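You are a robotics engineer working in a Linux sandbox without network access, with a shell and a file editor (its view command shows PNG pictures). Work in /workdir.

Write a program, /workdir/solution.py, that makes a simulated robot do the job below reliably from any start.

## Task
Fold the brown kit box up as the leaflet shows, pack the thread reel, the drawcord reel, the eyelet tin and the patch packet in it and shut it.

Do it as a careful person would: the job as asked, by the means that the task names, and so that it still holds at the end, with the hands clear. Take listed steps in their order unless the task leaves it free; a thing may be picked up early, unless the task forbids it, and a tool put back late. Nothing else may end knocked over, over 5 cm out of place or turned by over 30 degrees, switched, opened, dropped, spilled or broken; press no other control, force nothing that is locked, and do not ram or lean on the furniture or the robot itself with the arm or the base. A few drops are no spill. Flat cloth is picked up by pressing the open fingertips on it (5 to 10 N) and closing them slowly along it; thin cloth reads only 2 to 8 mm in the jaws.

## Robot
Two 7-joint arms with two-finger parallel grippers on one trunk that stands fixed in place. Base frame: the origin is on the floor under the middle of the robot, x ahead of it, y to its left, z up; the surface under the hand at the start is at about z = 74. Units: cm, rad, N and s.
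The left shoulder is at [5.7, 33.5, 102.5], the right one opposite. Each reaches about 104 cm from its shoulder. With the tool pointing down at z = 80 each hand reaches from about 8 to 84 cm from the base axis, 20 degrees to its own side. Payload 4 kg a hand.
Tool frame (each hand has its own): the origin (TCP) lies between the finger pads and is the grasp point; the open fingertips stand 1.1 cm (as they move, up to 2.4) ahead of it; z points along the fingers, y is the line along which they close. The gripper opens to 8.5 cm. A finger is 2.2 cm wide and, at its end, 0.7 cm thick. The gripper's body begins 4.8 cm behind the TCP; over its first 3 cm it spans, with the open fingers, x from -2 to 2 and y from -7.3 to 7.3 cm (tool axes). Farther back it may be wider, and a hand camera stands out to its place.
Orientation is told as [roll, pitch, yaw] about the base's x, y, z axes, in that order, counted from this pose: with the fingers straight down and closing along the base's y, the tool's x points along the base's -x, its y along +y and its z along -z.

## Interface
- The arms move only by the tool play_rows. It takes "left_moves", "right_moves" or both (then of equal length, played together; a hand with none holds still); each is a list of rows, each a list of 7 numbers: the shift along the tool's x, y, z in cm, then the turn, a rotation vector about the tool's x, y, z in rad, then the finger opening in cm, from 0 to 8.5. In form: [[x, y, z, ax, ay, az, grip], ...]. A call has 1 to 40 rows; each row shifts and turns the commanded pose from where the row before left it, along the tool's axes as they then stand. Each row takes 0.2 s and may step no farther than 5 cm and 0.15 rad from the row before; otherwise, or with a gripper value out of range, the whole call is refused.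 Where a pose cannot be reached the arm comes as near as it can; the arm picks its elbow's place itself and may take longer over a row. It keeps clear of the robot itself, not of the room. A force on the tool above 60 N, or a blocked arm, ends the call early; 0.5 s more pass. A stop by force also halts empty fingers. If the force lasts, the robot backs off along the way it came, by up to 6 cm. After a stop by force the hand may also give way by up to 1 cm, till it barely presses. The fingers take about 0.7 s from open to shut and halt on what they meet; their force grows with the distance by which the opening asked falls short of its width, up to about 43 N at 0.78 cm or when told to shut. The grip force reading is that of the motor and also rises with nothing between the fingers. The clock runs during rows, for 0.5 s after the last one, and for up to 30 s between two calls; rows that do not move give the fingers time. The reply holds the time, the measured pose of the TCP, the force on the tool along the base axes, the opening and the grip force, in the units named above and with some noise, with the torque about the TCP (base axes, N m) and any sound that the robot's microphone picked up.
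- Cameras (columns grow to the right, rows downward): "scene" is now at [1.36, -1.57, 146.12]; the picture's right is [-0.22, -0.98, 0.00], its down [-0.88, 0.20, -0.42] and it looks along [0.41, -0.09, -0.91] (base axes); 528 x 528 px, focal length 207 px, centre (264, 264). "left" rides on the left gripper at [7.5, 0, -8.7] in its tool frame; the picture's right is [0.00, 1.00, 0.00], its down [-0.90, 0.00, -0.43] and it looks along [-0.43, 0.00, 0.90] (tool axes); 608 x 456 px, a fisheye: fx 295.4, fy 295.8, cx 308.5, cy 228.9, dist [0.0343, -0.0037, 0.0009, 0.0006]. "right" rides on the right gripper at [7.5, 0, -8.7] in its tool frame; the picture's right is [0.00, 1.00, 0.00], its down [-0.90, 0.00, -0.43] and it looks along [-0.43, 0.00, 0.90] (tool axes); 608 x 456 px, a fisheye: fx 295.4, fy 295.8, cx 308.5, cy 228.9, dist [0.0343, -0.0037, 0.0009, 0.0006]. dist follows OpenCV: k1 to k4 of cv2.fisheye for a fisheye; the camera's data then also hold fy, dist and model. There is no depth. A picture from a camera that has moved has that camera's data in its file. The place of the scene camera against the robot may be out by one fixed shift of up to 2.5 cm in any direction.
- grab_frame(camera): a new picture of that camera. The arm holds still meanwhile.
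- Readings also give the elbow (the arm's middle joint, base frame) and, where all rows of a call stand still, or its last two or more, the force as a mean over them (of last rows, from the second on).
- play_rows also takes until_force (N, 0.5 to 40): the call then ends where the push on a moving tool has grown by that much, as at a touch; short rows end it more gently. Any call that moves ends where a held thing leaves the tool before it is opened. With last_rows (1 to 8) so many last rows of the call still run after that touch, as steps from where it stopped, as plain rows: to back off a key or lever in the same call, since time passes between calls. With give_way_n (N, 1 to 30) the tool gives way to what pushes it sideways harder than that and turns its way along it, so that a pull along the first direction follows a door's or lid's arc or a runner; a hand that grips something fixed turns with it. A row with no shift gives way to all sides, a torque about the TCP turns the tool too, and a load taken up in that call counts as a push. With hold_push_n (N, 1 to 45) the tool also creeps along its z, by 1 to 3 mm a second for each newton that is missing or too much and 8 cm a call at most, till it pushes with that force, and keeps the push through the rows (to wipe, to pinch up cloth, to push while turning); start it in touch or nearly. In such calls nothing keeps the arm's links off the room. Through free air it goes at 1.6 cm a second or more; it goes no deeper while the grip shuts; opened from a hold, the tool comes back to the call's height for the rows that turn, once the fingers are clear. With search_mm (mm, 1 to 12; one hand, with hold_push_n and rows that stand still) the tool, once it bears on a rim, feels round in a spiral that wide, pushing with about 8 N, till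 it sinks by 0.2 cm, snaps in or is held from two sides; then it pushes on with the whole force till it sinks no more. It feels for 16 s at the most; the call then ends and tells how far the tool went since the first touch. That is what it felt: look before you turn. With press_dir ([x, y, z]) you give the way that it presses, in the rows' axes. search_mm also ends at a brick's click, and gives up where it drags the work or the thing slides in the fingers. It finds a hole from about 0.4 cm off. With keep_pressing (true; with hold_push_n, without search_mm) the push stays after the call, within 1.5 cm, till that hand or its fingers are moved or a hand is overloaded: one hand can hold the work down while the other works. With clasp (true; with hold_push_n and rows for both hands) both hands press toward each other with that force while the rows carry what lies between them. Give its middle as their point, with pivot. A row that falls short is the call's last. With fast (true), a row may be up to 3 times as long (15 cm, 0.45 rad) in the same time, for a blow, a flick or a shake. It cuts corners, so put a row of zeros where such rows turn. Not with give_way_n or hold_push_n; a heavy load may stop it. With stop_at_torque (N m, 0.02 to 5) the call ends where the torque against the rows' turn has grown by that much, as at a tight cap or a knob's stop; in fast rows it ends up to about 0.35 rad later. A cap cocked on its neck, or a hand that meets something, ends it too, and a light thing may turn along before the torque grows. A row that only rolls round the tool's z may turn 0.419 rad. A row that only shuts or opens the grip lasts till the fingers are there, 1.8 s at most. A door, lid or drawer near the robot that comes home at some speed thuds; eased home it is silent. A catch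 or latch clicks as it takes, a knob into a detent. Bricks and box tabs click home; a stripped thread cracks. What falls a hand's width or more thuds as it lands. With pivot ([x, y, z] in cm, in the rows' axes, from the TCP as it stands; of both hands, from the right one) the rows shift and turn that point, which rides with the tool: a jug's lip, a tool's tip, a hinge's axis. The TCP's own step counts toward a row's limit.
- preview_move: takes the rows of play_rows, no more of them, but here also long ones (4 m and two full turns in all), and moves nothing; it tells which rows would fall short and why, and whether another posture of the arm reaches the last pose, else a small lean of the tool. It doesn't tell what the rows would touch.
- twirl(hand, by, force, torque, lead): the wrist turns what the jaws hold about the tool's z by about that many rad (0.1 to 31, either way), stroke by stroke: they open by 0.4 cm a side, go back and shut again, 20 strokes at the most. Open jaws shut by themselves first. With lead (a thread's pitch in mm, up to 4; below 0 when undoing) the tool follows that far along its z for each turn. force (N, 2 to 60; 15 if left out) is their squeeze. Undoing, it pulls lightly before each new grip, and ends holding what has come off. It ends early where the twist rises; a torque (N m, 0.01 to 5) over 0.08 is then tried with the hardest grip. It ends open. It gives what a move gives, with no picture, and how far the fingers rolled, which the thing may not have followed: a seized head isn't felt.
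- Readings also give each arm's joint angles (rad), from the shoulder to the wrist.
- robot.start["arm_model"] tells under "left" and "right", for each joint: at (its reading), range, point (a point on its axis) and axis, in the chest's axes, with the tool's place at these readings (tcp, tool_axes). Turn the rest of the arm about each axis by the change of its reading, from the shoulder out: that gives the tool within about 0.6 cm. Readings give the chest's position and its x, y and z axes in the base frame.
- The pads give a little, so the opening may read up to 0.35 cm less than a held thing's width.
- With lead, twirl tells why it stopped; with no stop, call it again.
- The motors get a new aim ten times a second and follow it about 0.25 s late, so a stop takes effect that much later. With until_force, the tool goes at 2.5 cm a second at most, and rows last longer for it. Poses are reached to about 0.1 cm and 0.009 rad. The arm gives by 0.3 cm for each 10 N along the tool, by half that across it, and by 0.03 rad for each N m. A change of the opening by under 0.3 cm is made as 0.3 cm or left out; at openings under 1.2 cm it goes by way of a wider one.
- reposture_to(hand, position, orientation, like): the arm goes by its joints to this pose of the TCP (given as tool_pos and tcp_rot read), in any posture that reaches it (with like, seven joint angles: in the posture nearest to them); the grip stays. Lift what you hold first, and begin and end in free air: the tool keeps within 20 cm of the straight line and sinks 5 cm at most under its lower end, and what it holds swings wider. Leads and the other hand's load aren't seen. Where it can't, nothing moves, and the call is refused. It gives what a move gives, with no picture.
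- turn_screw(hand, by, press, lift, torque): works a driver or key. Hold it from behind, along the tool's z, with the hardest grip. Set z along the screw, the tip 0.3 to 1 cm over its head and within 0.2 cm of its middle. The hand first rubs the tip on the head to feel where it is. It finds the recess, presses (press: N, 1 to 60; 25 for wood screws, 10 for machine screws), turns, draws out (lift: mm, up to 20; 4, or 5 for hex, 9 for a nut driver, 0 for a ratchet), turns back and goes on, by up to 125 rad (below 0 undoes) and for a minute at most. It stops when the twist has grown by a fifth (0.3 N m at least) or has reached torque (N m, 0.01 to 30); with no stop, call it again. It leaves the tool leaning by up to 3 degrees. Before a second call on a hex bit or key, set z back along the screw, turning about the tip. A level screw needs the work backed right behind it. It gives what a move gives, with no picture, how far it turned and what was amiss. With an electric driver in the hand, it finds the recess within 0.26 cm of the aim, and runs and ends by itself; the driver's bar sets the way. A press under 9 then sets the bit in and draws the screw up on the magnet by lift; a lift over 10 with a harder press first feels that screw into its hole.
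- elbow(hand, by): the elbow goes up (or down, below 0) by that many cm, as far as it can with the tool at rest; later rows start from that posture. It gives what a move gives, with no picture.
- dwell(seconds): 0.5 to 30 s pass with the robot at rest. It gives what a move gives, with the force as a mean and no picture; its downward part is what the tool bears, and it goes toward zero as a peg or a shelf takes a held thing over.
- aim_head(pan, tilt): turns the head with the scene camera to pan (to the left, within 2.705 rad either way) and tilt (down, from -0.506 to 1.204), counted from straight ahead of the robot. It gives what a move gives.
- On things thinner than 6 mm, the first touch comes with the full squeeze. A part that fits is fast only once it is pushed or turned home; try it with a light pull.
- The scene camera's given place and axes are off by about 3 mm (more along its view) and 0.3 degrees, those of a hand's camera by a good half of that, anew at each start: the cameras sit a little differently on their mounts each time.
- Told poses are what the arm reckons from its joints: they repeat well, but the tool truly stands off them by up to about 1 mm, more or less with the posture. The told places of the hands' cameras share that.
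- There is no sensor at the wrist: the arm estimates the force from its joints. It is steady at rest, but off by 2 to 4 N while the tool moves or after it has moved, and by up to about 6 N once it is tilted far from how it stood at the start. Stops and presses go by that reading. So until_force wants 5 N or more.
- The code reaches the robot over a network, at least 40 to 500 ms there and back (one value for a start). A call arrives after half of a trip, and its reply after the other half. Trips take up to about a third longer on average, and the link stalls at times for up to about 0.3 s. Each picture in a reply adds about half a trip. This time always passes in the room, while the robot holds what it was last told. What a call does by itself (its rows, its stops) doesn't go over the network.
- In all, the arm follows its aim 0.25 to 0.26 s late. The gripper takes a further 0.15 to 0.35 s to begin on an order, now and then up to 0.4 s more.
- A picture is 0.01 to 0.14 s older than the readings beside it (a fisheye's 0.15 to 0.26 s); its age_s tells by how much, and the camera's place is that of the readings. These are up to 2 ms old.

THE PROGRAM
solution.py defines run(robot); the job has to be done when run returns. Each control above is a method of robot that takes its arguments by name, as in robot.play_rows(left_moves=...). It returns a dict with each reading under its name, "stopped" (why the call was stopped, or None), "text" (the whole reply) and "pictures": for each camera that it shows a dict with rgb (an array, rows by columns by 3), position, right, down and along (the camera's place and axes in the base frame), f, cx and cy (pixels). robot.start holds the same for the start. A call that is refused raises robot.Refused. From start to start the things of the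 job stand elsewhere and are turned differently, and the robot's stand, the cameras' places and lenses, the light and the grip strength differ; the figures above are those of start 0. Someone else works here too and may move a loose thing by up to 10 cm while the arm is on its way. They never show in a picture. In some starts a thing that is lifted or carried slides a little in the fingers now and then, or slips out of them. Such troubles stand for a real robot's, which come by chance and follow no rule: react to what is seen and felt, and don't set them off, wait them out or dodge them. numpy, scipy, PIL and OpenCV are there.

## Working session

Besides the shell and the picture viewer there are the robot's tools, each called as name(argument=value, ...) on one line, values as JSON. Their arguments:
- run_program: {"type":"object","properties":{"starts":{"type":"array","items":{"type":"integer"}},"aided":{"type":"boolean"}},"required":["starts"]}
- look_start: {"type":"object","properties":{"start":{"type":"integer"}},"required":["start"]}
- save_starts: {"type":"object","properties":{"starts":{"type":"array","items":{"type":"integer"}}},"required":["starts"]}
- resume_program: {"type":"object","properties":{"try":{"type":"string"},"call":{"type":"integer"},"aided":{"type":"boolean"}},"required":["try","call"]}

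Start 0 reads:
time: 0.0
left_tool_pos: [47.07, 27.15, 107.78]
left_tcp_rot: [0.002, 0.0, 0.0]
left_force: [0.0, 0.0, 0.0]
left_moment: [0.0, 0.0, 0.0]
left_opening: 8.51
left_grasp_force: 0.0
left_joint angles: [-0.529, 0.403, -1.005, 1.442, 0.34, 1.48, 2.672]
left_elbow: [19.41, 41.8, 141.41]
right_tool_pos: [42.05, -18.72, 107.71]
right_tcp_rot: [0.002, -0.002, 0.0]
right_force: [0.0, 0.0, 0.0]
right_moment: [0.0, 0.0, 0.0]
right_opening: 8.51
right_grasp_force: 0.0
right_joint angles: [-0.283, 0.283, -0.869, 1.532, 0.218, 1.426, 2.541]
right_elbow: [16.71, -36.9, 143.0]
chest position: [0.01, 0.01, 102.49]
chest axes: [[1.0, 0.0004, 0.0], [-0.0004, 1.0, 0.0], [0.0, 0.0, 1.0]]
head pan, tilt: [-0.222, 1.134]
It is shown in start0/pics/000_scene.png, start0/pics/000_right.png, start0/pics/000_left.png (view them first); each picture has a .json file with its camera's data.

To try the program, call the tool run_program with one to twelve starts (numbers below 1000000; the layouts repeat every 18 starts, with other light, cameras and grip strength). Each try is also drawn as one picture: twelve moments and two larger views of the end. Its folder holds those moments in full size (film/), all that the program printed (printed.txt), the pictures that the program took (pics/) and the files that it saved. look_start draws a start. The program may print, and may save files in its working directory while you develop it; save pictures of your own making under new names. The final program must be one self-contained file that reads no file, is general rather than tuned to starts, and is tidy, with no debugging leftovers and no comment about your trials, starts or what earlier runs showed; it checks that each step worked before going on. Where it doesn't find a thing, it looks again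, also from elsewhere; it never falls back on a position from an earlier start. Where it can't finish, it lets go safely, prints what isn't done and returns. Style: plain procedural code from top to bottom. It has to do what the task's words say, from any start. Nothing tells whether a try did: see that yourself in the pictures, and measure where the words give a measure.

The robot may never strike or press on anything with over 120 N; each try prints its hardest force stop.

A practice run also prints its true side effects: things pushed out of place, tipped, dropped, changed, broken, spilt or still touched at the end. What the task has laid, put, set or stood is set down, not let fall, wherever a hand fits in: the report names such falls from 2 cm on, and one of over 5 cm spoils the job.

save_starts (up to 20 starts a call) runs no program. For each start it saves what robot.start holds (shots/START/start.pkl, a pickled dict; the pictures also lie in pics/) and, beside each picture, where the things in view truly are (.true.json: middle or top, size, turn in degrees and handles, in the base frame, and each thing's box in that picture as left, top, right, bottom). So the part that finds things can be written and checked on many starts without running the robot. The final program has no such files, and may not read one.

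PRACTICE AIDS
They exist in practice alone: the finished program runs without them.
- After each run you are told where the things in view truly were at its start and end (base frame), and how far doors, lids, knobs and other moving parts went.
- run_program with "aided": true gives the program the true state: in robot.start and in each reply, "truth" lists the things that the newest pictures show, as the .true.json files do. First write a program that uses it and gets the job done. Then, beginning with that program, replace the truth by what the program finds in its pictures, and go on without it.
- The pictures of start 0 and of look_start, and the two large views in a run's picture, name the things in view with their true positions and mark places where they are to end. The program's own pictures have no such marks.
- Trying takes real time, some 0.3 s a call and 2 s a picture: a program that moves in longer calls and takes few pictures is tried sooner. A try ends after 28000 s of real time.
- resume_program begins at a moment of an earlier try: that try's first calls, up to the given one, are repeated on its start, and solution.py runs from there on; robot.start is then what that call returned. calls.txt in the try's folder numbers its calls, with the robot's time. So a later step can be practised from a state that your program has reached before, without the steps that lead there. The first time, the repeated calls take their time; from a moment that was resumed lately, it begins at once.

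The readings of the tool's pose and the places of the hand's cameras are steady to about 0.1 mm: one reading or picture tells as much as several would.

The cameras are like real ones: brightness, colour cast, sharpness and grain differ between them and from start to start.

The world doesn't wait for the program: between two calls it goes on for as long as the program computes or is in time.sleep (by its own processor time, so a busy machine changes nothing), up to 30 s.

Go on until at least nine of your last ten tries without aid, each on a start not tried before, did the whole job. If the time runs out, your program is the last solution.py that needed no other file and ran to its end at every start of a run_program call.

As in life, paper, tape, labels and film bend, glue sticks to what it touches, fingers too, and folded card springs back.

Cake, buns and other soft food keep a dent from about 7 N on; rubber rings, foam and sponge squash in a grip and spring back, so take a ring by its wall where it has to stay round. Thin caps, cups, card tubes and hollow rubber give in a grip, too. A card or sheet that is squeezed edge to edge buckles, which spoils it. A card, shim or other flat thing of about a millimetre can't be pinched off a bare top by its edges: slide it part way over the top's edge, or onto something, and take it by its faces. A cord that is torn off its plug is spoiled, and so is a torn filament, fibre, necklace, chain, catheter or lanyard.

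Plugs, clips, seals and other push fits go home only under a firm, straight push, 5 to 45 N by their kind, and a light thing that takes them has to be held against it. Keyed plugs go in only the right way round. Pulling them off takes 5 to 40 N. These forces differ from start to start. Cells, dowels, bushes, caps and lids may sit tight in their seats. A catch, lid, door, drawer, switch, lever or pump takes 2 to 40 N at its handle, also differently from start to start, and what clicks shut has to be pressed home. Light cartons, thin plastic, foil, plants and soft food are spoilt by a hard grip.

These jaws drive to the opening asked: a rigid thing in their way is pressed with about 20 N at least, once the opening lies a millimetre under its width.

```bash
cd /workdir && ls -laR . | head -50 && cat start0/pics/*.json
```

```text
.:
total 16
drwxr-xr-x  4 agent agent 4096 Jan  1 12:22 .
drwxr-xr-x 22 root  root  4096 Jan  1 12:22 ..
drwxr-xr-x  2 agent agent 4096 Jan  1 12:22 pics
drwxr-xr-x  3 agent agent 4096 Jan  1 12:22 start0

./pics:
total 8
drwxr-xr-x 2 agent agent 4096 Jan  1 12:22 .
drwxr-xr-x 4 agent agent 4096 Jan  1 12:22 ..

./start0:
total 12
drwxr-xr-x 3 agent agent 4096 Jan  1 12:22 .
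drwxr-xr-x 4 agent agent 4096 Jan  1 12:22 ..
drwxr-xr-x 2 agent agent 4096 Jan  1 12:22 pics

./start0/pics:
total 1184
drwxr-xr-x 2 agent agent   4096 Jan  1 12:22 .
drwxr-xr-x 3 agent agent   4096 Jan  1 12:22 ..
-rw-r--r-- 1 agent agent    268 Jan  1  1970 000_left.json
-rw-r--r-- 1 agent agent 369332 Jan  1  1970 000_left.png
-rw-r--r-- 1 agent agent    267 Jan  1  1970 000_right.json
-rw-r--r-- 1 agent agent 421203 Jan  1  1970 000_right.png
-rw-r--r-- 1 agent agent    195 Jan  1  1970 000_scene.json
-rw-r--r-- 1 agent agent 394868 Jan  1  1970 000_scene.png
{"position": [39.44, 27.05, 116.46], "right": [0.0004, 1.0, 0.0013], "down": [0.9035, -0.0009, 0.4287], "along": [0.4287, 0.0011, -0.9035], "f": 295.4, "cx": 308.5, "cy": 228.9, "fy": 295.8, "dist": [0.0343, -0.0037, 0.0009, 0.0006], "model": "fisheye", "age_s": 0.19}{"position": [34.54, -18.73, 116.38], "right": [0.0018, 1.0, 0.001], "down": [0.9024, -0.002, 0.4308], "along": [0.4308, 0.0001, -0.9024], "f": 295.4, "cx": 308.5, "cy": 228.9, "fy": 295.8, "dist": [0.0343, -0.0037, 0.0009, 0.0006], "model": "fisheye", "age_s": 0.21}{"position": [1.36, -1.57, 146.12], "right": [-0.2203, -0.9754, 0.0], "down": [-0.8839, 0.1996, -0.423], "along": [0.4126, -0.0932, -0.9061], "f": 206.9, "cx": 264.0, "cy": 264.0, "age_s": 0.027}
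```

View /workdir/start0/pics/000_scene.png

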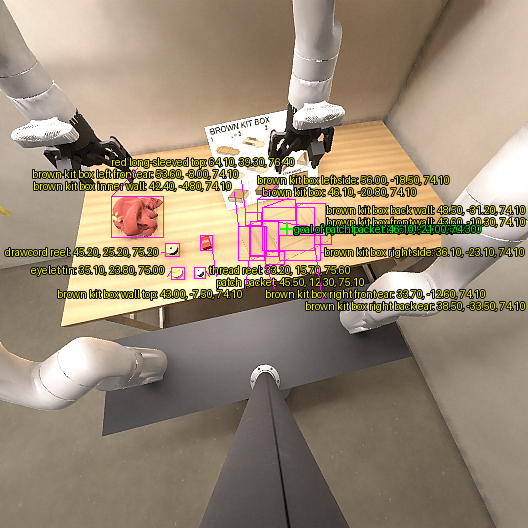

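View /workdir/start0/pics/000_right.png

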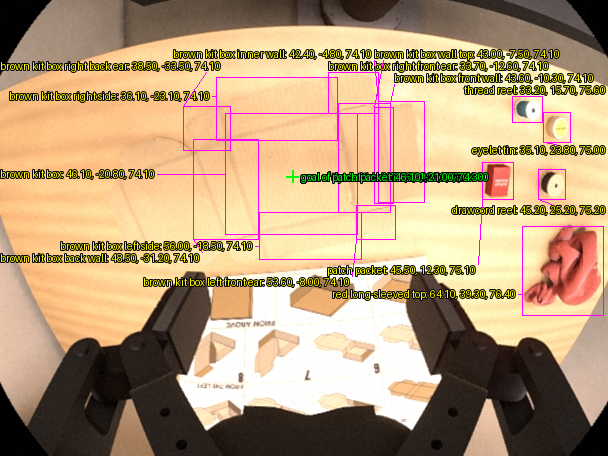

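View /workdir/start0/pics/000_left.png

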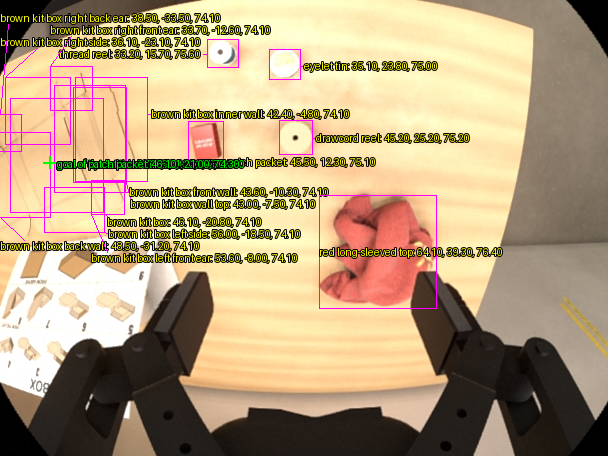

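save_starts(starts=[0,1,2,3,4,5,6,7,8,9,10,11,12,13,14,15,16,17])

```text
shots/0: start.pkl, pics/000_scene.true.json, pics/000_right.true.json, pics/000_left.true.json
shots/1: start.pkl, pics/000_scene.true.json, pics/000_right.true.json, pics/000_left.true.json
shots/2: start.pkl, pics/000_scene.true.json, pics/000_right.true.json, pics/000_left.true.json
shots/3: start.pkl, pics/000_scene.true.json, pics/000_right.true.json, pics/000_left.true.json
shots/4: start.pkl, pics/000_scene.true.json, pics/000_right.true.json, pics/000_left.true.json
shots/5: start.pkl, pics/000_scene.true.json, pics/000_right.true.json, pics/000_left.true.json
shots/6: start.pkl, pics/000_scene.true.json, pics/000_right.true.json, pics/000_left.true.json
shots/7: start.pkl, pics/000_scene.true.json, pics/000_right.true.json, pics/000_left.true.json
shots/8: start.pkl, pics/000_scene.true.json, pics/000_right.true.json, pics/000_left.true.json
shots/9: start.pkl, pics/000_scene.true.json, pics/000_right.true.json, pics/000_left.true.json
shots/10: start.pkl, pics/000_scene.true.json, pics/000_right.true.json, pics/000_left.true.json
shots/11: start.pkl, pics/000_scene.true.json, pics/000_right.true.json, pics/000_left.true.json
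shots/12: start.pkl, pics/000_scene.true.json, pics/000_right.true.json, pics/000_left.true.json
shots/13: start.pkl, pics/000_scene.true.json, pics/000_right.true.json, pics/000_left.true.json
shots/14: start.pkl, pics/000_scene.true.json, pics/000_right.true.json, pics/000_left.true.json
shots/15: start.pkl, pics/000_scene.true.json, pics/000_right.true.json, pics/000_left.true.json
shots/16: start.pkl, pics/000_scene.true.json, pics/000_right.true.json, pics/000_left.true.json
shots/17: start.pkl, pics/000_scene.true.json, pics/000_right.true.json, pics/000_left.true.json
```

```bash
cd /workdir && ls -R shots/0 && cat shots/0/pics/000_scene.true.json && python3 -c "
import pickle
s=pickle.load(open('shots/0/start.pkl','rb'))
for k,v in s.items():
    if k=='pictures':
        print(k,{c:{kk:(vv.shape if kk=='rgb' else vv) for kk,vv in p.items()} for c,p in v.items()})
    else: print(k,v)
"; nproc; free -g; python3 -V; pip list 2>/dev/null
```

```text
shots/0:
pics
start.pkl

shots/0/pics:
000_left.json
000_left.png
000_left.true.json
000_right.json
000_right.png
000_right.true.json
000_scene.json
000_scene.png
000_scene.true.json
{"time_s": 0.0, "things": [{"name": "brown kit box", "centre": [46.1, -20.8, 74.1], "size": [15.3, 16.3, 0.3], "yaw": -167.0, "tilt": 0, "foot_top_z": [74.0, 74.3], "box": [262, 207, 314, 250]}, {"name": "thread reel", "centre": [33.2, 15.7, 75.6], "size": [3.0, 3.0, 3.2], "yaw": 88.0, "tilt": 0, "foot_top_z": [74.0, 77.2], "box": [194, 267, 205, 278]}, {"name": "brown kit box inside", "top": [46.1, -21.0, 74.3], "size": [12.6, 12.6], "yaw": -167.0}, {"name": "drawcord reel", "centre": [45.2, 25.2, 75.2], "size": [4.4, 4.4, 2.4], "yaw": 112.0, "tilt": 0, "foot_top_z": [74.0, 76.4], "box": [165, 243, 179, 256]}, {"name": "eyelet tin", "centre":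 [35.1, 23.8, 75.0], "size": [3.9, 3.9, 2.0], "yaw": -78.0, "tilt": 0, "foot_top_z": [74.0, 76.0], "box": [171, 267, 184, 279]}, {"name": "patch packet", "centre": [45.5, 12.3, 75.1], "size": [3.4, 5.0, 2.2], "yaw": -84.0, "tilt": 0, "foot_top_z": [74.0, 76.2], "box": [200, 235, 212, 250]}, {"name": "brown kit box right side", "centre": [36.1, -23.1, 74.1], "moves": "turns", "axis": [-0.23, 0.97, 0.0], "pivot": [38.6, -22.5, 74.1], "now": -0.0, "shut_open": [90.0, 0.0], "box": [279, 235, 320, 260]}, {"name": "brown kit box front wall", "centre": [43.6, -10.3, 74.1], "moves": "turns", "axis": [0.97, 0.23, 0.0], "pivot": [44.2, -12.8, 74.1], "now": -0.0, "shut_open": [90.0, 0.0], "box": [250, 221, 278, 256]}, {"name": "brown kit box right front ear", "centre": [33.7, -12.6, 74.1], "handles": [[33.6, -10.3, 74.1]], "moves": "turns", "axis": [0.97, 0.23, 0.0], "pivot": [34.3, -15.5, 74.1], "now": -0.0, "shut_open": [90.0, 0.0], "box": [265, 251, 284, 264]}, {"name": "brown kit box wall top", "centre": [43.0, -7.5, 74.1], "moves": "turns", "axis": [0.97, 0.23, 0.0], "pivot": [43.1, -7.9, 74.1], "now": -0.0, "shut_open": [90.0, 0.0], "box": [249, 226, 266, 255]}, {"name": "brown kit box inner wall", "centre": [42.4, -4.8, 74.1], "handles": [[42.0, -3.1, 74.1]], "moves": "turns", "axis": [0.97, 0.23, 0.0], "pivot": [42.9, -7.2, 74.1], "now": 0.0, "shut_open": [90.0, 0.0], "box": [238, 226, 264, 260]}, {"name": "brown kit box left side", "centre": [56.0, -18.5, 74.1], "moves": "turns", "axis": [0.23, -0.97, 0.0], "pivot": [53.5, -19.1, 74.1], "now": -0.0, "shut_open": [90.0, 0.0], "box": [257, 199, 295, 220]}, {"name": "brown kit box back wall", "centre": [48.5, -31.2, 74.1], "moves": "turns", "axis": [-0.97, -0.23, 0.0], "pivot": [47.9, -28.7, 74.1], "now": -0.0, "shut_open": [90.0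, 0.0], "box": [296, 203, 325, 235]}, {"name": "brown kit box right back ear", "centre": [38.5, -33.5, 74.1], "handles": [[39.5, -35.5, 74.1]], "moves": "turns", "axis": [-0.97, -0.23, 0.0], "pivot": [37.8, -30.7, 74.1], "now": 0.0, "shut_open": [90.0, 0.0], "box": [314, 231, 331, 244]}, {"name": "brown kit box left front ear", "centre": [53.6, -8.0, 74.1], "handles": [[52.1, -6.0, 74.1]], "moves": "turns", "axis": [0.97, 0.23, 0.0], "pivot": [54.3, -10.9, 74.1], "now": -0.0, "shut_open": [90.0, 0.0], "box": [245, 212, 261, 225]}, {"name": "red long-sleeved top", "centre": [64.1, 39.3, 76.4], "corners": [[54.4, 33.4, 74.2], [71.8, 29.4, 74.2], [71.5, 44.1, 74.3], [59.5, 46.2, 75.3]], "top_z": 82.8, "own_corners": [[65.4, 48.9, 74.5], [72.9, 30.7, 74.3], [66.5, 35.0, 74.8], [58.6, 38.8, 74.3]], "lies_open": 0.2, "neck": [70.7, 41.7, 74.1], "box": [111, 196, 163, 237]}]}stopped None
text time: 0.0
left_tool_pos: [47.07, 27.15, 107.78]
left_tcp_rot: [0.002, 0.0, 0.0]
left_force: [0.0, 0.0, 0.0]
left_moment: [0.0, 0.0, 0.0]
left_opening: 8.51
left_grasp_force: 0.0
left_joint angles: [-0.529, 0.403, -1.005, 1.442, 0.34, 1.48, 2.672]
left_elbow: [19.41, 41.8, 141.41]
right_tool_pos: [42.05, -18.72, 107.71]
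right_tcp_rot: [0.002, -0.002, 0.0]
right_force: [0.0, 0.0, 0.0]
right_moment: [0.0, 0.0, 0.0]
right_opening: 8.51
right_grasp_force: 0.0
right_joint angles: [-0.283, 0.283, -0.869, 1.532, 0.218, 1.426, 2.541]
right_elbow: [16.71, -36.9, 143.0]
chest position: [0.01, 0.01, 102.49]
chest axes: [[1.0, 0.0004, 0.0], [-0.0004, 1.0, 0.0], [0.0, 0.0, 1.0]]
head pan, tilt: [-0.222, 1.134]
time 0.0
left_tool_pos [47.07, 27.15, 107.78]
left_tcp_rot [0.002, 0.0, 0.0]
left_force [0.0, 0.0, 0.0]
left_moment [0.0, 0.0, 0.0]
left_opening 8.51
left_grasp_force 0.0
left_joint angles [-0.529, 0.403, -1.005, 1.442, 0.34, 1.48, 2.672]
left_elbow [19.41, 41.8, 141.41]
right_tool_pos [42.05, -18.72, 107.71]
right_tcp_rot [0.002, -0.002, 0.0]
right_force [0.0, 0.0, 0.0]
right_moment [0.0, 0.0, 0.0]
right_opening 8.51
right_grasp_force 0.0
right_joint angles [-0.283, 0.283, -0.869, 1.532, 0.218, 1.426, 2.541]
right_elbow [16.71, -36.9, 143.0]
chest position [0.01, 0.01, 102.49]
chest axes [[1.0, 0.0004, 0.0], [-0.0004, 1.0, 0.0], [0.0, 0.0, 1.0]]
head pan, tilt [-0.222, 1.134]
pictures {'scene': {'position': array([  1.36,  -1.57, 146.12]), 'right': array([-0.2203, -0.9754,  0.    ]), 'down': array([-0.8839,  0.1996, -0.423 ]), 'along': array([ 0.4126, -0.0932, -0.9061]), 'f': 206.9, 'cx': 264.0, 'cy': 264.0, 'age_s': 0.027, 'rgb': (528, 528, 3)}, 'right': {'position': array([ 34.54, -18.73, 116.38]), 'right': array([0.0018, 1.    , 0.001 ]), 'down': array([ 0.9024, -0.002 ,  0.4308]), 'along': array([ 4.308e-01,  1.000e-04, -9.024e-01]), 'f': 295.4, 'cx': 308.5, 'cy': 228.9, 'fy': 295.8, 'dist': array([ 0.0343, -0.0037,  0.0009,  0.0006]), 'model': 'fisheye', 'age_s': 0.21, 'rgb': (456, 608, 3)}, 'left': {'position': array([ 39.44,  27.05, 116.46]), 'right': array([4.0e-04, 1.0e+00, 1.3e-03]),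 'down': array([ 9.035e-01, -9.000e-04,  4.287e-01]), 'along': array([ 0.4287,  0.0011, -0.9035]), 'f': 295.4, 'cx': 308.5, 'cy': 228.9, 'fy': 295.8, 'dist': array([ 0.0343, -0.0037,  0.0009,  0.0006]), 'model': 'fisheye', 'age_s': 0.19, 'rgb': (456, 608, 3)}}
arm_model {'left': {'at': [-0.52936, 0.40404, -1.00479, 1.44182, 0.34069, 1.48091, 2.67227], 'range': [[-3.05433, 3.05433], [-2.19911, 2.19911], [-3.05433, 3.05433], [0.03491, 2.53073], [-3.05433, 3.05433], [-2.04204, 2.04204], [-3.05433, 3.05433]], 'point': [[6.0, 33.0, -12.84], [5.73, 33.46, 0.0], [12.54, 38.19, 19.34], [19.43, 41.82, 38.9], [37.69, 31.9, 37.22], [47.09, 27.11, 36.26], [47.08, 27.12, 19.51]], 'axis': [[0.0, 0.0, -1.0], [-0.5049, 0.8632, 0.0], [0.3393, 0.1985, 0.9195], [0.3991, 0.8548, -0.3318], [0.8884, -0.45, -0.0908], [0.4519, 0.892, 0.001], [-0.0005, 0.0013, -1.0]], 'slides': [False, False, False, False, False, False, False], 'tcp': [47.07, 27.14, 5.31], 'tool_axes': [[-1.0, -0.0005, 0.0005], [-0.0005, 1.0, 0.0013], [-0.0005, 0.0013, -1.0]]}, 'right': {'at': [-0.28187, 0.28362, -0.86987, 1.5317, 0.21764, 1.42576, 2.5412], 'range': [[-3.05433, 3.05433], [-2.19911, 2.19911], [-3.05433, 3.05433], [0.03491, 2.53073], [-3.05433, 3.05433], [-2.04204, 2.04204], [-3.05433, 3.05433]], 'point': [[6.0, -33.0, -12.84], [5.85, -33.52, 0.0], [11.33, -35.77, 20.2], [16.65, -36.88, 40.53], [33.35, -24.72, 37.69], [41.99, -18.79, 36.18], [42.01, -18.76, 19.43]], 'axis': [[0.0, 0.0, 1.0], [0.2782, 0.9605, 0.0], [-0.2688, 0.0778, -0.9601], [-0.5253, 0.8236, 0.2138], [-0.8172, -0.5584, 0.1429], [-0.5641, 0.8257, 0.0001], [-0.0014, -0.001, 1.0]], 'slides': [False, False, False, False, False, False, False], 'tcp': [42.02, -18.74, 5.23], 'tool_axes': [[-1.0, 0.0009, -0.0014], [0.0009, 1.0, 0.001], [0.0014, 0.001, -1.0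]]}}
2
               total        used        free      shared  buff/cache   available
Mem:               3           0           3           0           0           3
Swap:              0           0           0
Python 3.13.15
```

View /workdir/shots/0/pics/000_right.png

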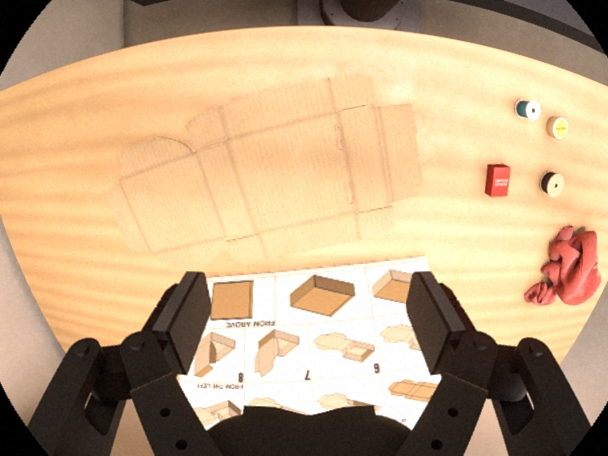

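View /workdir/shots/0/pics/000_scene.png

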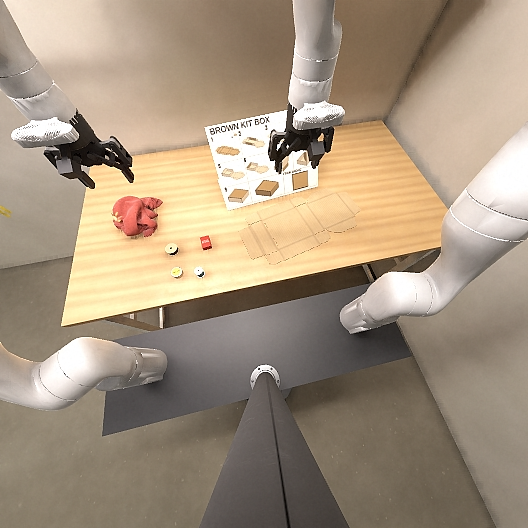

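```bash
cd /workdir && mkdir -p dev && cat > dev/mont.py <<'E'
import cv2,numpy as np,sys
ims=[cv2.imread(f'shots/{i}/pics/000_scene.png')[60:340,20:508] for i in range(18)]
for k in range(2):
    sub=ims[9*k:9*k+9]
    for j,im in enumerate(sub): 
        im=sub[j]=im.copy(); cv2.putText(im,str(9*k+j),(5,20),0,0.7,(0,0,255),2)
    cv2.imwrite(f'dev/m{k}.png',np.vstack([np.hstack(sub[3*r:3*r+3]) for r in range(3)]))
E
python3 dev/mont.py; python3 - <<'E'
import json,pickle
for i in range(18):
    T={}
    for c in ['scene','left','right']:
        for t in json.load(open(f'/workdir/shots/{i}/pics/000_{c}.true.json'))['things']: T[t['name']]=t
    s=pickle.load(open(f'/workdir/shots/{i}/start.pkl','rb'))
    print('==',i,s['left_tool_pos'],s['right_tool_pos'],s['chest position'],s['head pan, tilt'])
    for n,t in T.items():
        if 'size' in t: print('  ',n,t.get('centre',t.get('top')),t['size'],t['yaw'])
        elif 'moves' not in t: print('  ',n,t.get('centre'))
    print('   parts',[n[14:] for n in T if 'moves' in T[n]])
E
```

```text
== 0 [47.07, 27.15, 107.78] [42.05, -18.72, 107.71] [0.01, 0.01, 102.49] [-0.222, 1.134]
   brown kit box [46.1, -20.8, 74.1] [15.3, 16.3, 0.3] -167.0
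   thread reel [33.2, 15.7, 75.6] [3.0, 3.0, 3.2] 88.0
   brown kit box inside [46.1, -21.0, 74.3] [12.6, 12.6] -167.0
   drawcord reel [45.2, 25.2, 75.2] [4.4, 4.4, 2.4] 112.0
   eyelet tin [35.1, 23.8, 75.0] [3.9, 3.9, 2.0] -78.0
   patch packet [45.5, 12.3, 75.1] [3.4, 5.0, 2.2] -84.0
   red long-sleeved top [64.1, 39.3, 76.4]
   parts ['right side', 'front wall', 'right front ear', 'wall top', 'inner wall', 'left side', 'back wall', 'right back ear', 'left front ear']
== 1 [55.76, 44.07, 99.59] [49.96, -33.57, 98.37] [0.01, -0.0, 102.47] [0.024, 0.925]
   brown kit box [39.9, -17.3, 74.1] [15.3, 16.3, 0.3] 148.0
   thread reel [36.4, 18.8, 75.6] [3.0, 3.0, 3.2] 109.0
   brown kit box inside [39.8, -17.4, 74.3] [12.6, 12.6] 148.0
   drawcord reel [41.8, 25.9, 75.2] [4.4, 4.4, 2.4] 128.0
   eyelet tin [31.6, 27.1, 75.0] [3.9, 3.9, 2.0] -79.0
   patch packet [43.9, 17.6, 75.1] [3.4, 5.0, 2.2] -93.0
   red long-sleeved top [64.1, 44.3, 76.4]
   leaflet [70.8, -9.8, 87.3] [42.0, 19.3, 26.5] -88.0
   parts ['left back ear', 'left side', 'left lid wing', 'back wall', 'left front ear', 'lid', 'front wall', 'right back ear']
== 2 [51.79, 16.48, 97.89] [50.52, -20.07, 105.07] [0.01, 0.01, 102.48] [0.094, 1.192]
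   brown kit box [44.1, -22.2, 74.1] [15.3, 16.3, 0.3] 178.0
   thread reel [36.9, 2.9, 75.6] [3.0, 3.0, 3.2] 80.0
   brown kit box inside [44.1, -22.3, 74.3] [12.6, 12.6] 178.0
   drawcord reel [48.8, 15.1, 75.2] [4.4, 4.4, 2.4] 59.0
   eyelet tin [37.3, 10.6, 75.0] [3.9, 3.9, 2.0] -76.0
   patch packet [49.5, 2.9, 75.1] [3.4, 5.0, 2.2] -96.0
   red long-sleeved top [69.1, 29.3, 76.4]
   parts ['left side', 'left front ear', 'front wall', 'inner wall', 'wall top', 'left back ear', 'back wall', 'right side', 'right front ear']
== 3 [49.81, 21.69, 100.28] [47.16, -27.06, 104.7] [0.01, 0.0, 102.48] [-0.246, 1.201]
   brown kit box [37.9, -28.4, 74.1] [15.3, 16.3, 0.3] 171.0
   thread reel [39.5, 9.8, 75.6] [3.0, 3.0, 3.2] 71.0
   brown kit box inside [37.9, -28.5, 74.3] [12.6, 12.6] 171.0
   drawcord reel [42.1, 17.0, 75.2] [4.4, 4.4, 2.4] 73.0
   eyelet tin [35.1, 16.5, 75.0] [3.9, 3.9, 2.0] -100.0
   patch packet [46.6, 8.4, 75.1] [3.4, 5.0, 2.2] -51.0
   red long-sleeved top [64.1, 34.3, 76.4]
   leaflet [72.0, -15.2, 87.3] [42.0, 19.3, 26.5] -80.0
   parts ['left side', 'left front ear', 'front wall', 'left back ear', 'wall top', 'back wall', 'inner wall', 'right side']
== 4 [49.62, 22.2, 101.59] [43.12, -16.18, 105.5] [0.0, 0.01, 102.48] [-0.187, 0.705]
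   brown kit box [63.2, -22.8, 74.1] [15.3, 16.3, 0.3] -169.0
   thread reel [58.0, 12.5, 75.6] [3.0, 3.0, 3.2] 111.0
   brown kit box inside [63.3, -23.0, 74.3] [12.6, 12.6] -169.0
   drawcord reel [71.0, 18.9, 75.2] [4.4, 4.4, 2.4] 61.0
   eyelet tin [59.1, 19.1, 75.0] [3.9, 3.9, 2.0] -121.0
   patch packet [71.6, 5.5, 75.1] [3.4, 5.0, 2.2] -118.0
   parts ['right front ear', 'right side', 'front wall', 'wall top', 'inner wall', 'right back ear', 'back wall', 'left front ear', 'left side']
== 5 [47.27, 26.79, 106.68] [44.56, -11.38, 104.6] [-0.01, -0.01, 102.49] [-0.012, 1.114]
   brown kit box [41.9, -15.2, 74.1] [15.3, 16.3, 0.3] 173.0
   thread reel [31.8, 16.0, 75.6] [3.0, 3.0, 3.2] 91.0
   brown kit box inside [41.9, -15.4, 74.3] [12.6, 12.6] 173.0
   drawcord reel [38.9, 20.7, 75.2] [4.4, 4.4, 2.4] 95.0
   eyelet tin [26.6, 24.7, 75.0] [3.9, 3.9, 2.0] -64.0
   patch packet [40.6, 11.1, 75.1] [3.4, 5.0, 2.2] -109.0
   leaflet [66.3, -11.4, 87.3] [42.0, 19.3, 26.5] -94.0
   red long-sleeved top [59.1, 39.3, 76.4]
   parts ['front wall', 'left side', 'wall top', 'left front ear', 'inner wall', 'right side', 'right front ear', 'back wall']
== 6 [53.72, 32.25, 100.16] [43.94, -13.6, 105.77] [-0.01, -0.01, 102.48] [-0.087, 1.145]
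   brown kit box [39.3, -22.1, 74.1] [15.3, 16.3, 0.3] 180.0
   thread reel [32.7, 13.0, 75.6] [3.0, 3.0, 3.2] 76.0
   brown kit box inside [39.3, -22.3, 74.3] [12.6, 12.6] 180.0
   drawcord reel [41.5, 23.2, 75.2] [4.4, 4.4, 2.4] 94.0
   eyelet tin [30.8, 22.9, 75.0] [3.9, 3.9, 2.0] -107.0
   patch packet [38.9, 11.5, 75.1] [3.4, 5.0, 2.2] -85.0
   red long-sleeved top [59.1, 39.3, 76.4]
   leaflet [64.3, -10.6, 87.3] [42.0, 19.3, 26.5] -84.0
   parts ['front wall', 'left front ear', 'wall top', 'inner wall', 'left side', 'right front ear', 'right side', 'back wall']
== 7 [51.96, 15.95, 101.22] [42.02, -18.74, 106.74] [-0.0, -0.01, 102.48] [-0.072, 1.201]
   brown kit box [40.2, -17.4, 74.1] [15.3, 16.3, 0.3] -172.0
   thread reel [31.8, 6.1, 75.6] [3.0, 3.0, 3.2] 67.0
   brown kit box inside [40.3, -17.5, 74.3] [12.6, 12.6] -172.0
   drawcord reel [47.2, 15.9, 75.2] [4.4, 4.4, 2.4] 76.0
   eyelet tin [34.1, 19.2, 75.0] [3.9, 3.9, 2.0] -105.0
   patch packet [43.6, 7.1, 75.1] [3.4, 5.0, 2.2] -86.0
   red long-sleeved top [64.1, 34.3, 76.4]
   parts ['left side', 'back wall', 'left front ear', 'right side', 'front wall', 'left back ear', 'inner wall', 'right back ear', 'wall top']
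== 8 [47.69, 25.97, 105.33] [44.87, -10.03, 103.47] [0.0, -0.01, 102.49] [-0.017, 0.922]
   brown kit box [51.9, -11.1, 74.1] [15.3, 16.3, 0.3] 147.0
   thread reel [37.0, 12.3, 75.6] [3.0, 3.0, 3.2] 95.0
   brown kit box inside [51.8, -11.2, 74.3] [12.6, 12.6] 147.0
   drawcord reel [51.2, 23.5, 75.2] [4.4, 4.4, 2.4] 86.0
   eyelet tin [37.1, 21.9, 75.0] [3.9, 3.9, 2.0] -97.0
   patch packet [50.2, 13.3, 75.1] [3.4, 5.0, 2.2] -103.0
   parts ['right side', 'right back ear', 'back wall', 'right front ear', 'front wall', 'left side', 'wall top', 'left back ear', 'right lid wing', 'lid']
== 9 [44.41, 11.79, 104.03] [44.77, -30.81, 108.13] [-0.02, -0.01, 102.47] [-0.367, 1.063]
   brown kit box [50.9, -29.4, 74.1] [15.3, 16.3, 0.3] -165.0
   thread reel [41.1, -3.7, 75.6] [3.0, 3.0, 3.2] 89.0
   brown kit box inside [50.9, -29.6, 74.3] [12.6, 12.6] -165.0
   drawcord reel [46.1, 10.3, 75.2] [4.4, 4.4, 2.4] 111.0
   eyelet tin [37.6, 8.1, 75.0] [3.9, 3.9, 2.0] -83.0
   patch packet [50.3, -2.6, 75.1] [3.4, 5.0, 2.2] -71.0
   red long-sleeved top [69.1, 24.3, 76.4]
   parts ['right side', 'right front ear', 'right back ear', 'front wall', 'back wall', 'wall top', 'left side', 'inner wall', 'left front ear']
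== 10 [47.83, 25.8, 99.52] [50.86, -19.27, 99.24] [-0.0, -0.0, 102.47] [-0.089, 1.049]
   brown kit box [45.2, -14.3, 74.1] [15.3, 16.3, 0.3] 175.0
   thread reel [42.1, 9.5, 75.6] [3.0, 3.0, 3.2] 64.0
   brown kit box inside [45.2, -14.5, 74.3] [12.6, 12.6] 175.0
   drawcord reel [51.8, 15.3, 75.2] [4.4, 4.4, 2.4] 101.0
   eyelet tin [40.6, 18.4, 75.0] [3.9, 3.9, 2.0] -86.0
   patch packet [49.4, 8.3, 75.1] [3.4, 5.0, 2.2] -83.0
   parts ['left side', 'left back ear', 'back wall', 'left front ear', 'front wall', 'right side', 'left lid wing', 'right back ear', 'lid', 'wall top']
== 11 [48.12, 25.24, 104.0] [51.28, -17.98, 100.9] [0.01, 0.01, 102.48] [-0.089, 1.201]
   brown kit box [39.6, -17.3, 74.1] [15.3, 16.3, 0.3] -162.0
   thread reel [32.9, 11.1, 75.6] [3.0, 3.0, 3.2] 99.0
   brown kit box inside [39.7, -17.5, 74.3] [12.6, 12.6] -162.0
   drawcord reel [43.2, 22.0, 75.2] [4.4, 4.4, 2.4] 96.0
   eyelet tin [33.5, 21.0, 75.0] [3.9, 3.9, 2.0] -67.0
   patch packet [45.1, 12.3, 75.1] [3.4, 5.0, 2.2] -73.0
   leaflet [69.3, -12.0, 87.3] [42.0, 19.3, 26.5] -89.0
   parts ['left side', 'left back ear', 'back wall', 'left front ear', 'left lid wing', 'front wall', 'lid', 'wall top', 'right side']
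== 12 [46.82, 27.61, 105.37] [37.36, -4.95, 103.79] [-0.01, 0.01, 102.46] [0.01, 0.977]
   brown kit box [47.6, -18.8, 74.1] [15.3, 16.3, 0.3] 166.0
   thread reel [38.2, 20.9, 75.6] [3.0, 3.0, 3.2] 63.0
   brown kit box inside [47.6, -18.9, 74.3] [12.6, 12.6] 166.0
   drawcord reel [48.7, 30.1, 75.2] [4.4, 4.4, 2.4] 123.0
   eyelet tin [41.0, 28.7, 75.0] [3.9, 3.9, 2.0] -62.0
   patch packet [51.2, 17.0, 75.1] [3.4, 5.0, 2.2] -96.0
   red long-sleeved top [69.1, 44.3, 76.4]
   parts ['right front ear', 'right side', 'front wall', 'wall top', 'inner wall', 'right back ear', 'left front ear', 'back wall', 'left side']
== 13 [50.15, 20.92, 100.34] [50.3, -20.7, 99.28] [-0.0, 0.01, 102.48] [-0.002, 1.126]
   brown kit box [42.0, -17.5, 74.1] [15.3, 16.3, 0.3] -162.0
   thread reel [37.9, 15.1, 75.6] [3.0, 3.0, 3.2] 87.0
   brown kit box inside [42.1, -17.7, 74.3] [12.6, 12.6] -162.0
   drawcord reel [52.7, 22.1, 75.2] [4.4, 4.4, 2.4] 87.0
   eyelet tin [41.4, 22.4, 75.0] [3.9, 3.9, 2.0] -63.0
   patch packet [48.1, 13.5, 75.1] [3.4, 5.0, 2.2] -111.0
   leaflet [76.1, -12.8, 87.3] [42.0, 19.3, 26.5] -92.0
   parts ['left back ear', 'left side', 'back wall', 'left lid wing', 'left front ear', 'lid', 'front wall', 'right back ear', 'right side']
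== 14 [50.33, 20.37, 98.1] [42.8, -16.82, 106.87] [-0.0, -0.02, 102.48] [-0.148, 1.201]
   brown kit box [43.0, -19.4, 74.1] [15.3, 16.3, 0.3] 153.0
   thread reel [32.5, 14.5, 75.6] [3.0, 3.0, 3.2] 92.0
   brown kit box inside [42.9, -19.5, 74.3] [12.6, 12.6] 153.0
   drawcord reel [46.5, 24.2, 75.2] [4.4, 4.4, 2.4] 74.0
   eyelet tin [32.9, 22.6, 75.0] [3.9, 3.9, 2.0] -115.0
   patch packet [45.3, 13.8, 75.1] [3.4, 5.0, 2.2] -97.0
   red long-sleeved top [64.1, 39.3, 76.4]
   parts ['front wall', 'right side', 'inner wall', 'wall top', 'left side', 'right front ear', 'back wall', 'left front ear', 'right back ear']
== 15 [49.14, 23.2, 106.86] [50.44, -20.24, 99.5] [-0.0, 0.01, 102.5] [-0.054, 1.072]
   brown kit box [45.3, -21.2, 74.1] [15.3, 16.3, 0.3] -167.0
   thread reel [36.6, 6.7, 75.6] [3.0, 3.0, 3.2] 63.0
   brown kit box inside [45.4, -21.3, 74.3] [12.6, 12.6] -167.0
   drawcord reel [46.5, 16.6, 75.2] [4.4, 4.4, 2.4] 79.0
   eyelet tin [38.5, 20.0, 75.0] [3.9, 3.9, 2.0] -73.0
   patch packet [51.1, 9.0, 75.1] [3.4, 5.0, 2.2] -97.0
   parts ['left side', 'left back ear', 'back wall', 'left front ear', 'front wall', 'wall top', 'right side', 'inner wall', 'right back ear', 'right front ear']
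== 16 [43.94, 13.79, 105.84] [53.01, -33.6, 100.86] [-0.0, -0.0, 102.48] [-0.211, 1.096]
   brown kit box [41.4, -27.1, 74.1] [15.3, 16.3, 0.3] 168.0
   thread reel [33.7, -4.2, 75.6] [3.0, 3.0, 3.2] 105.0
   brown kit box inside [41.3, -27.3, 74.3] [12.6, 12.6] 168.0
   drawcord reel [47.9, 10.0, 75.2] [4.4, 4.4, 2.4] 75.0
   eyelet tin [32.3, 7.8, 75.0] [3.9, 3.9, 2.0] -82.0
   patch packet [45.2, -1.2, 75.1] [3.4, 5.0, 2.2] -77.0
   leaflet [72.6, -25.5, 87.3] [42.0, 19.3, 26.5] -77.0
   parts ['left side', 'left back ear', 'back wall', 'left front ear', 'left lid wing', 'front wall', 'lid', 'wall top', 'right side']
== 17 [48.39, 24.75, 106.45] [48.5, -24.53, 100.15] [-0.01, -0.03, 102.47] [-0.129, 0.976]
   brown kit box [46.8, -24.8, 74.1] [15.3, 16.3, 0.3] 159.0
   thread reel [43.2, 13.5, 75.6] [3.0, 3.0, 3.2] 98.0
   brown kit box inside [46.7, -25.0, 74.3] [12.6, 12.6] 159.0
   drawcord reel [51.5, 22.7, 75.2] [4.4, 4.4, 2.4] 80.0
   eyelet tin [43.1, 21.4, 75.0] [3.9, 3.9, 2.0] -104.0
   patch packet [53.8, 13.7, 75.1] [3.4, 5.0, 2.2] -72.0
   parts ['left side', 'front wall', 'back wall', 'right side', 'wall top', 'left front ear', 'left back ear', 'right front ear', 'inner wall', 'right back ear']
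```

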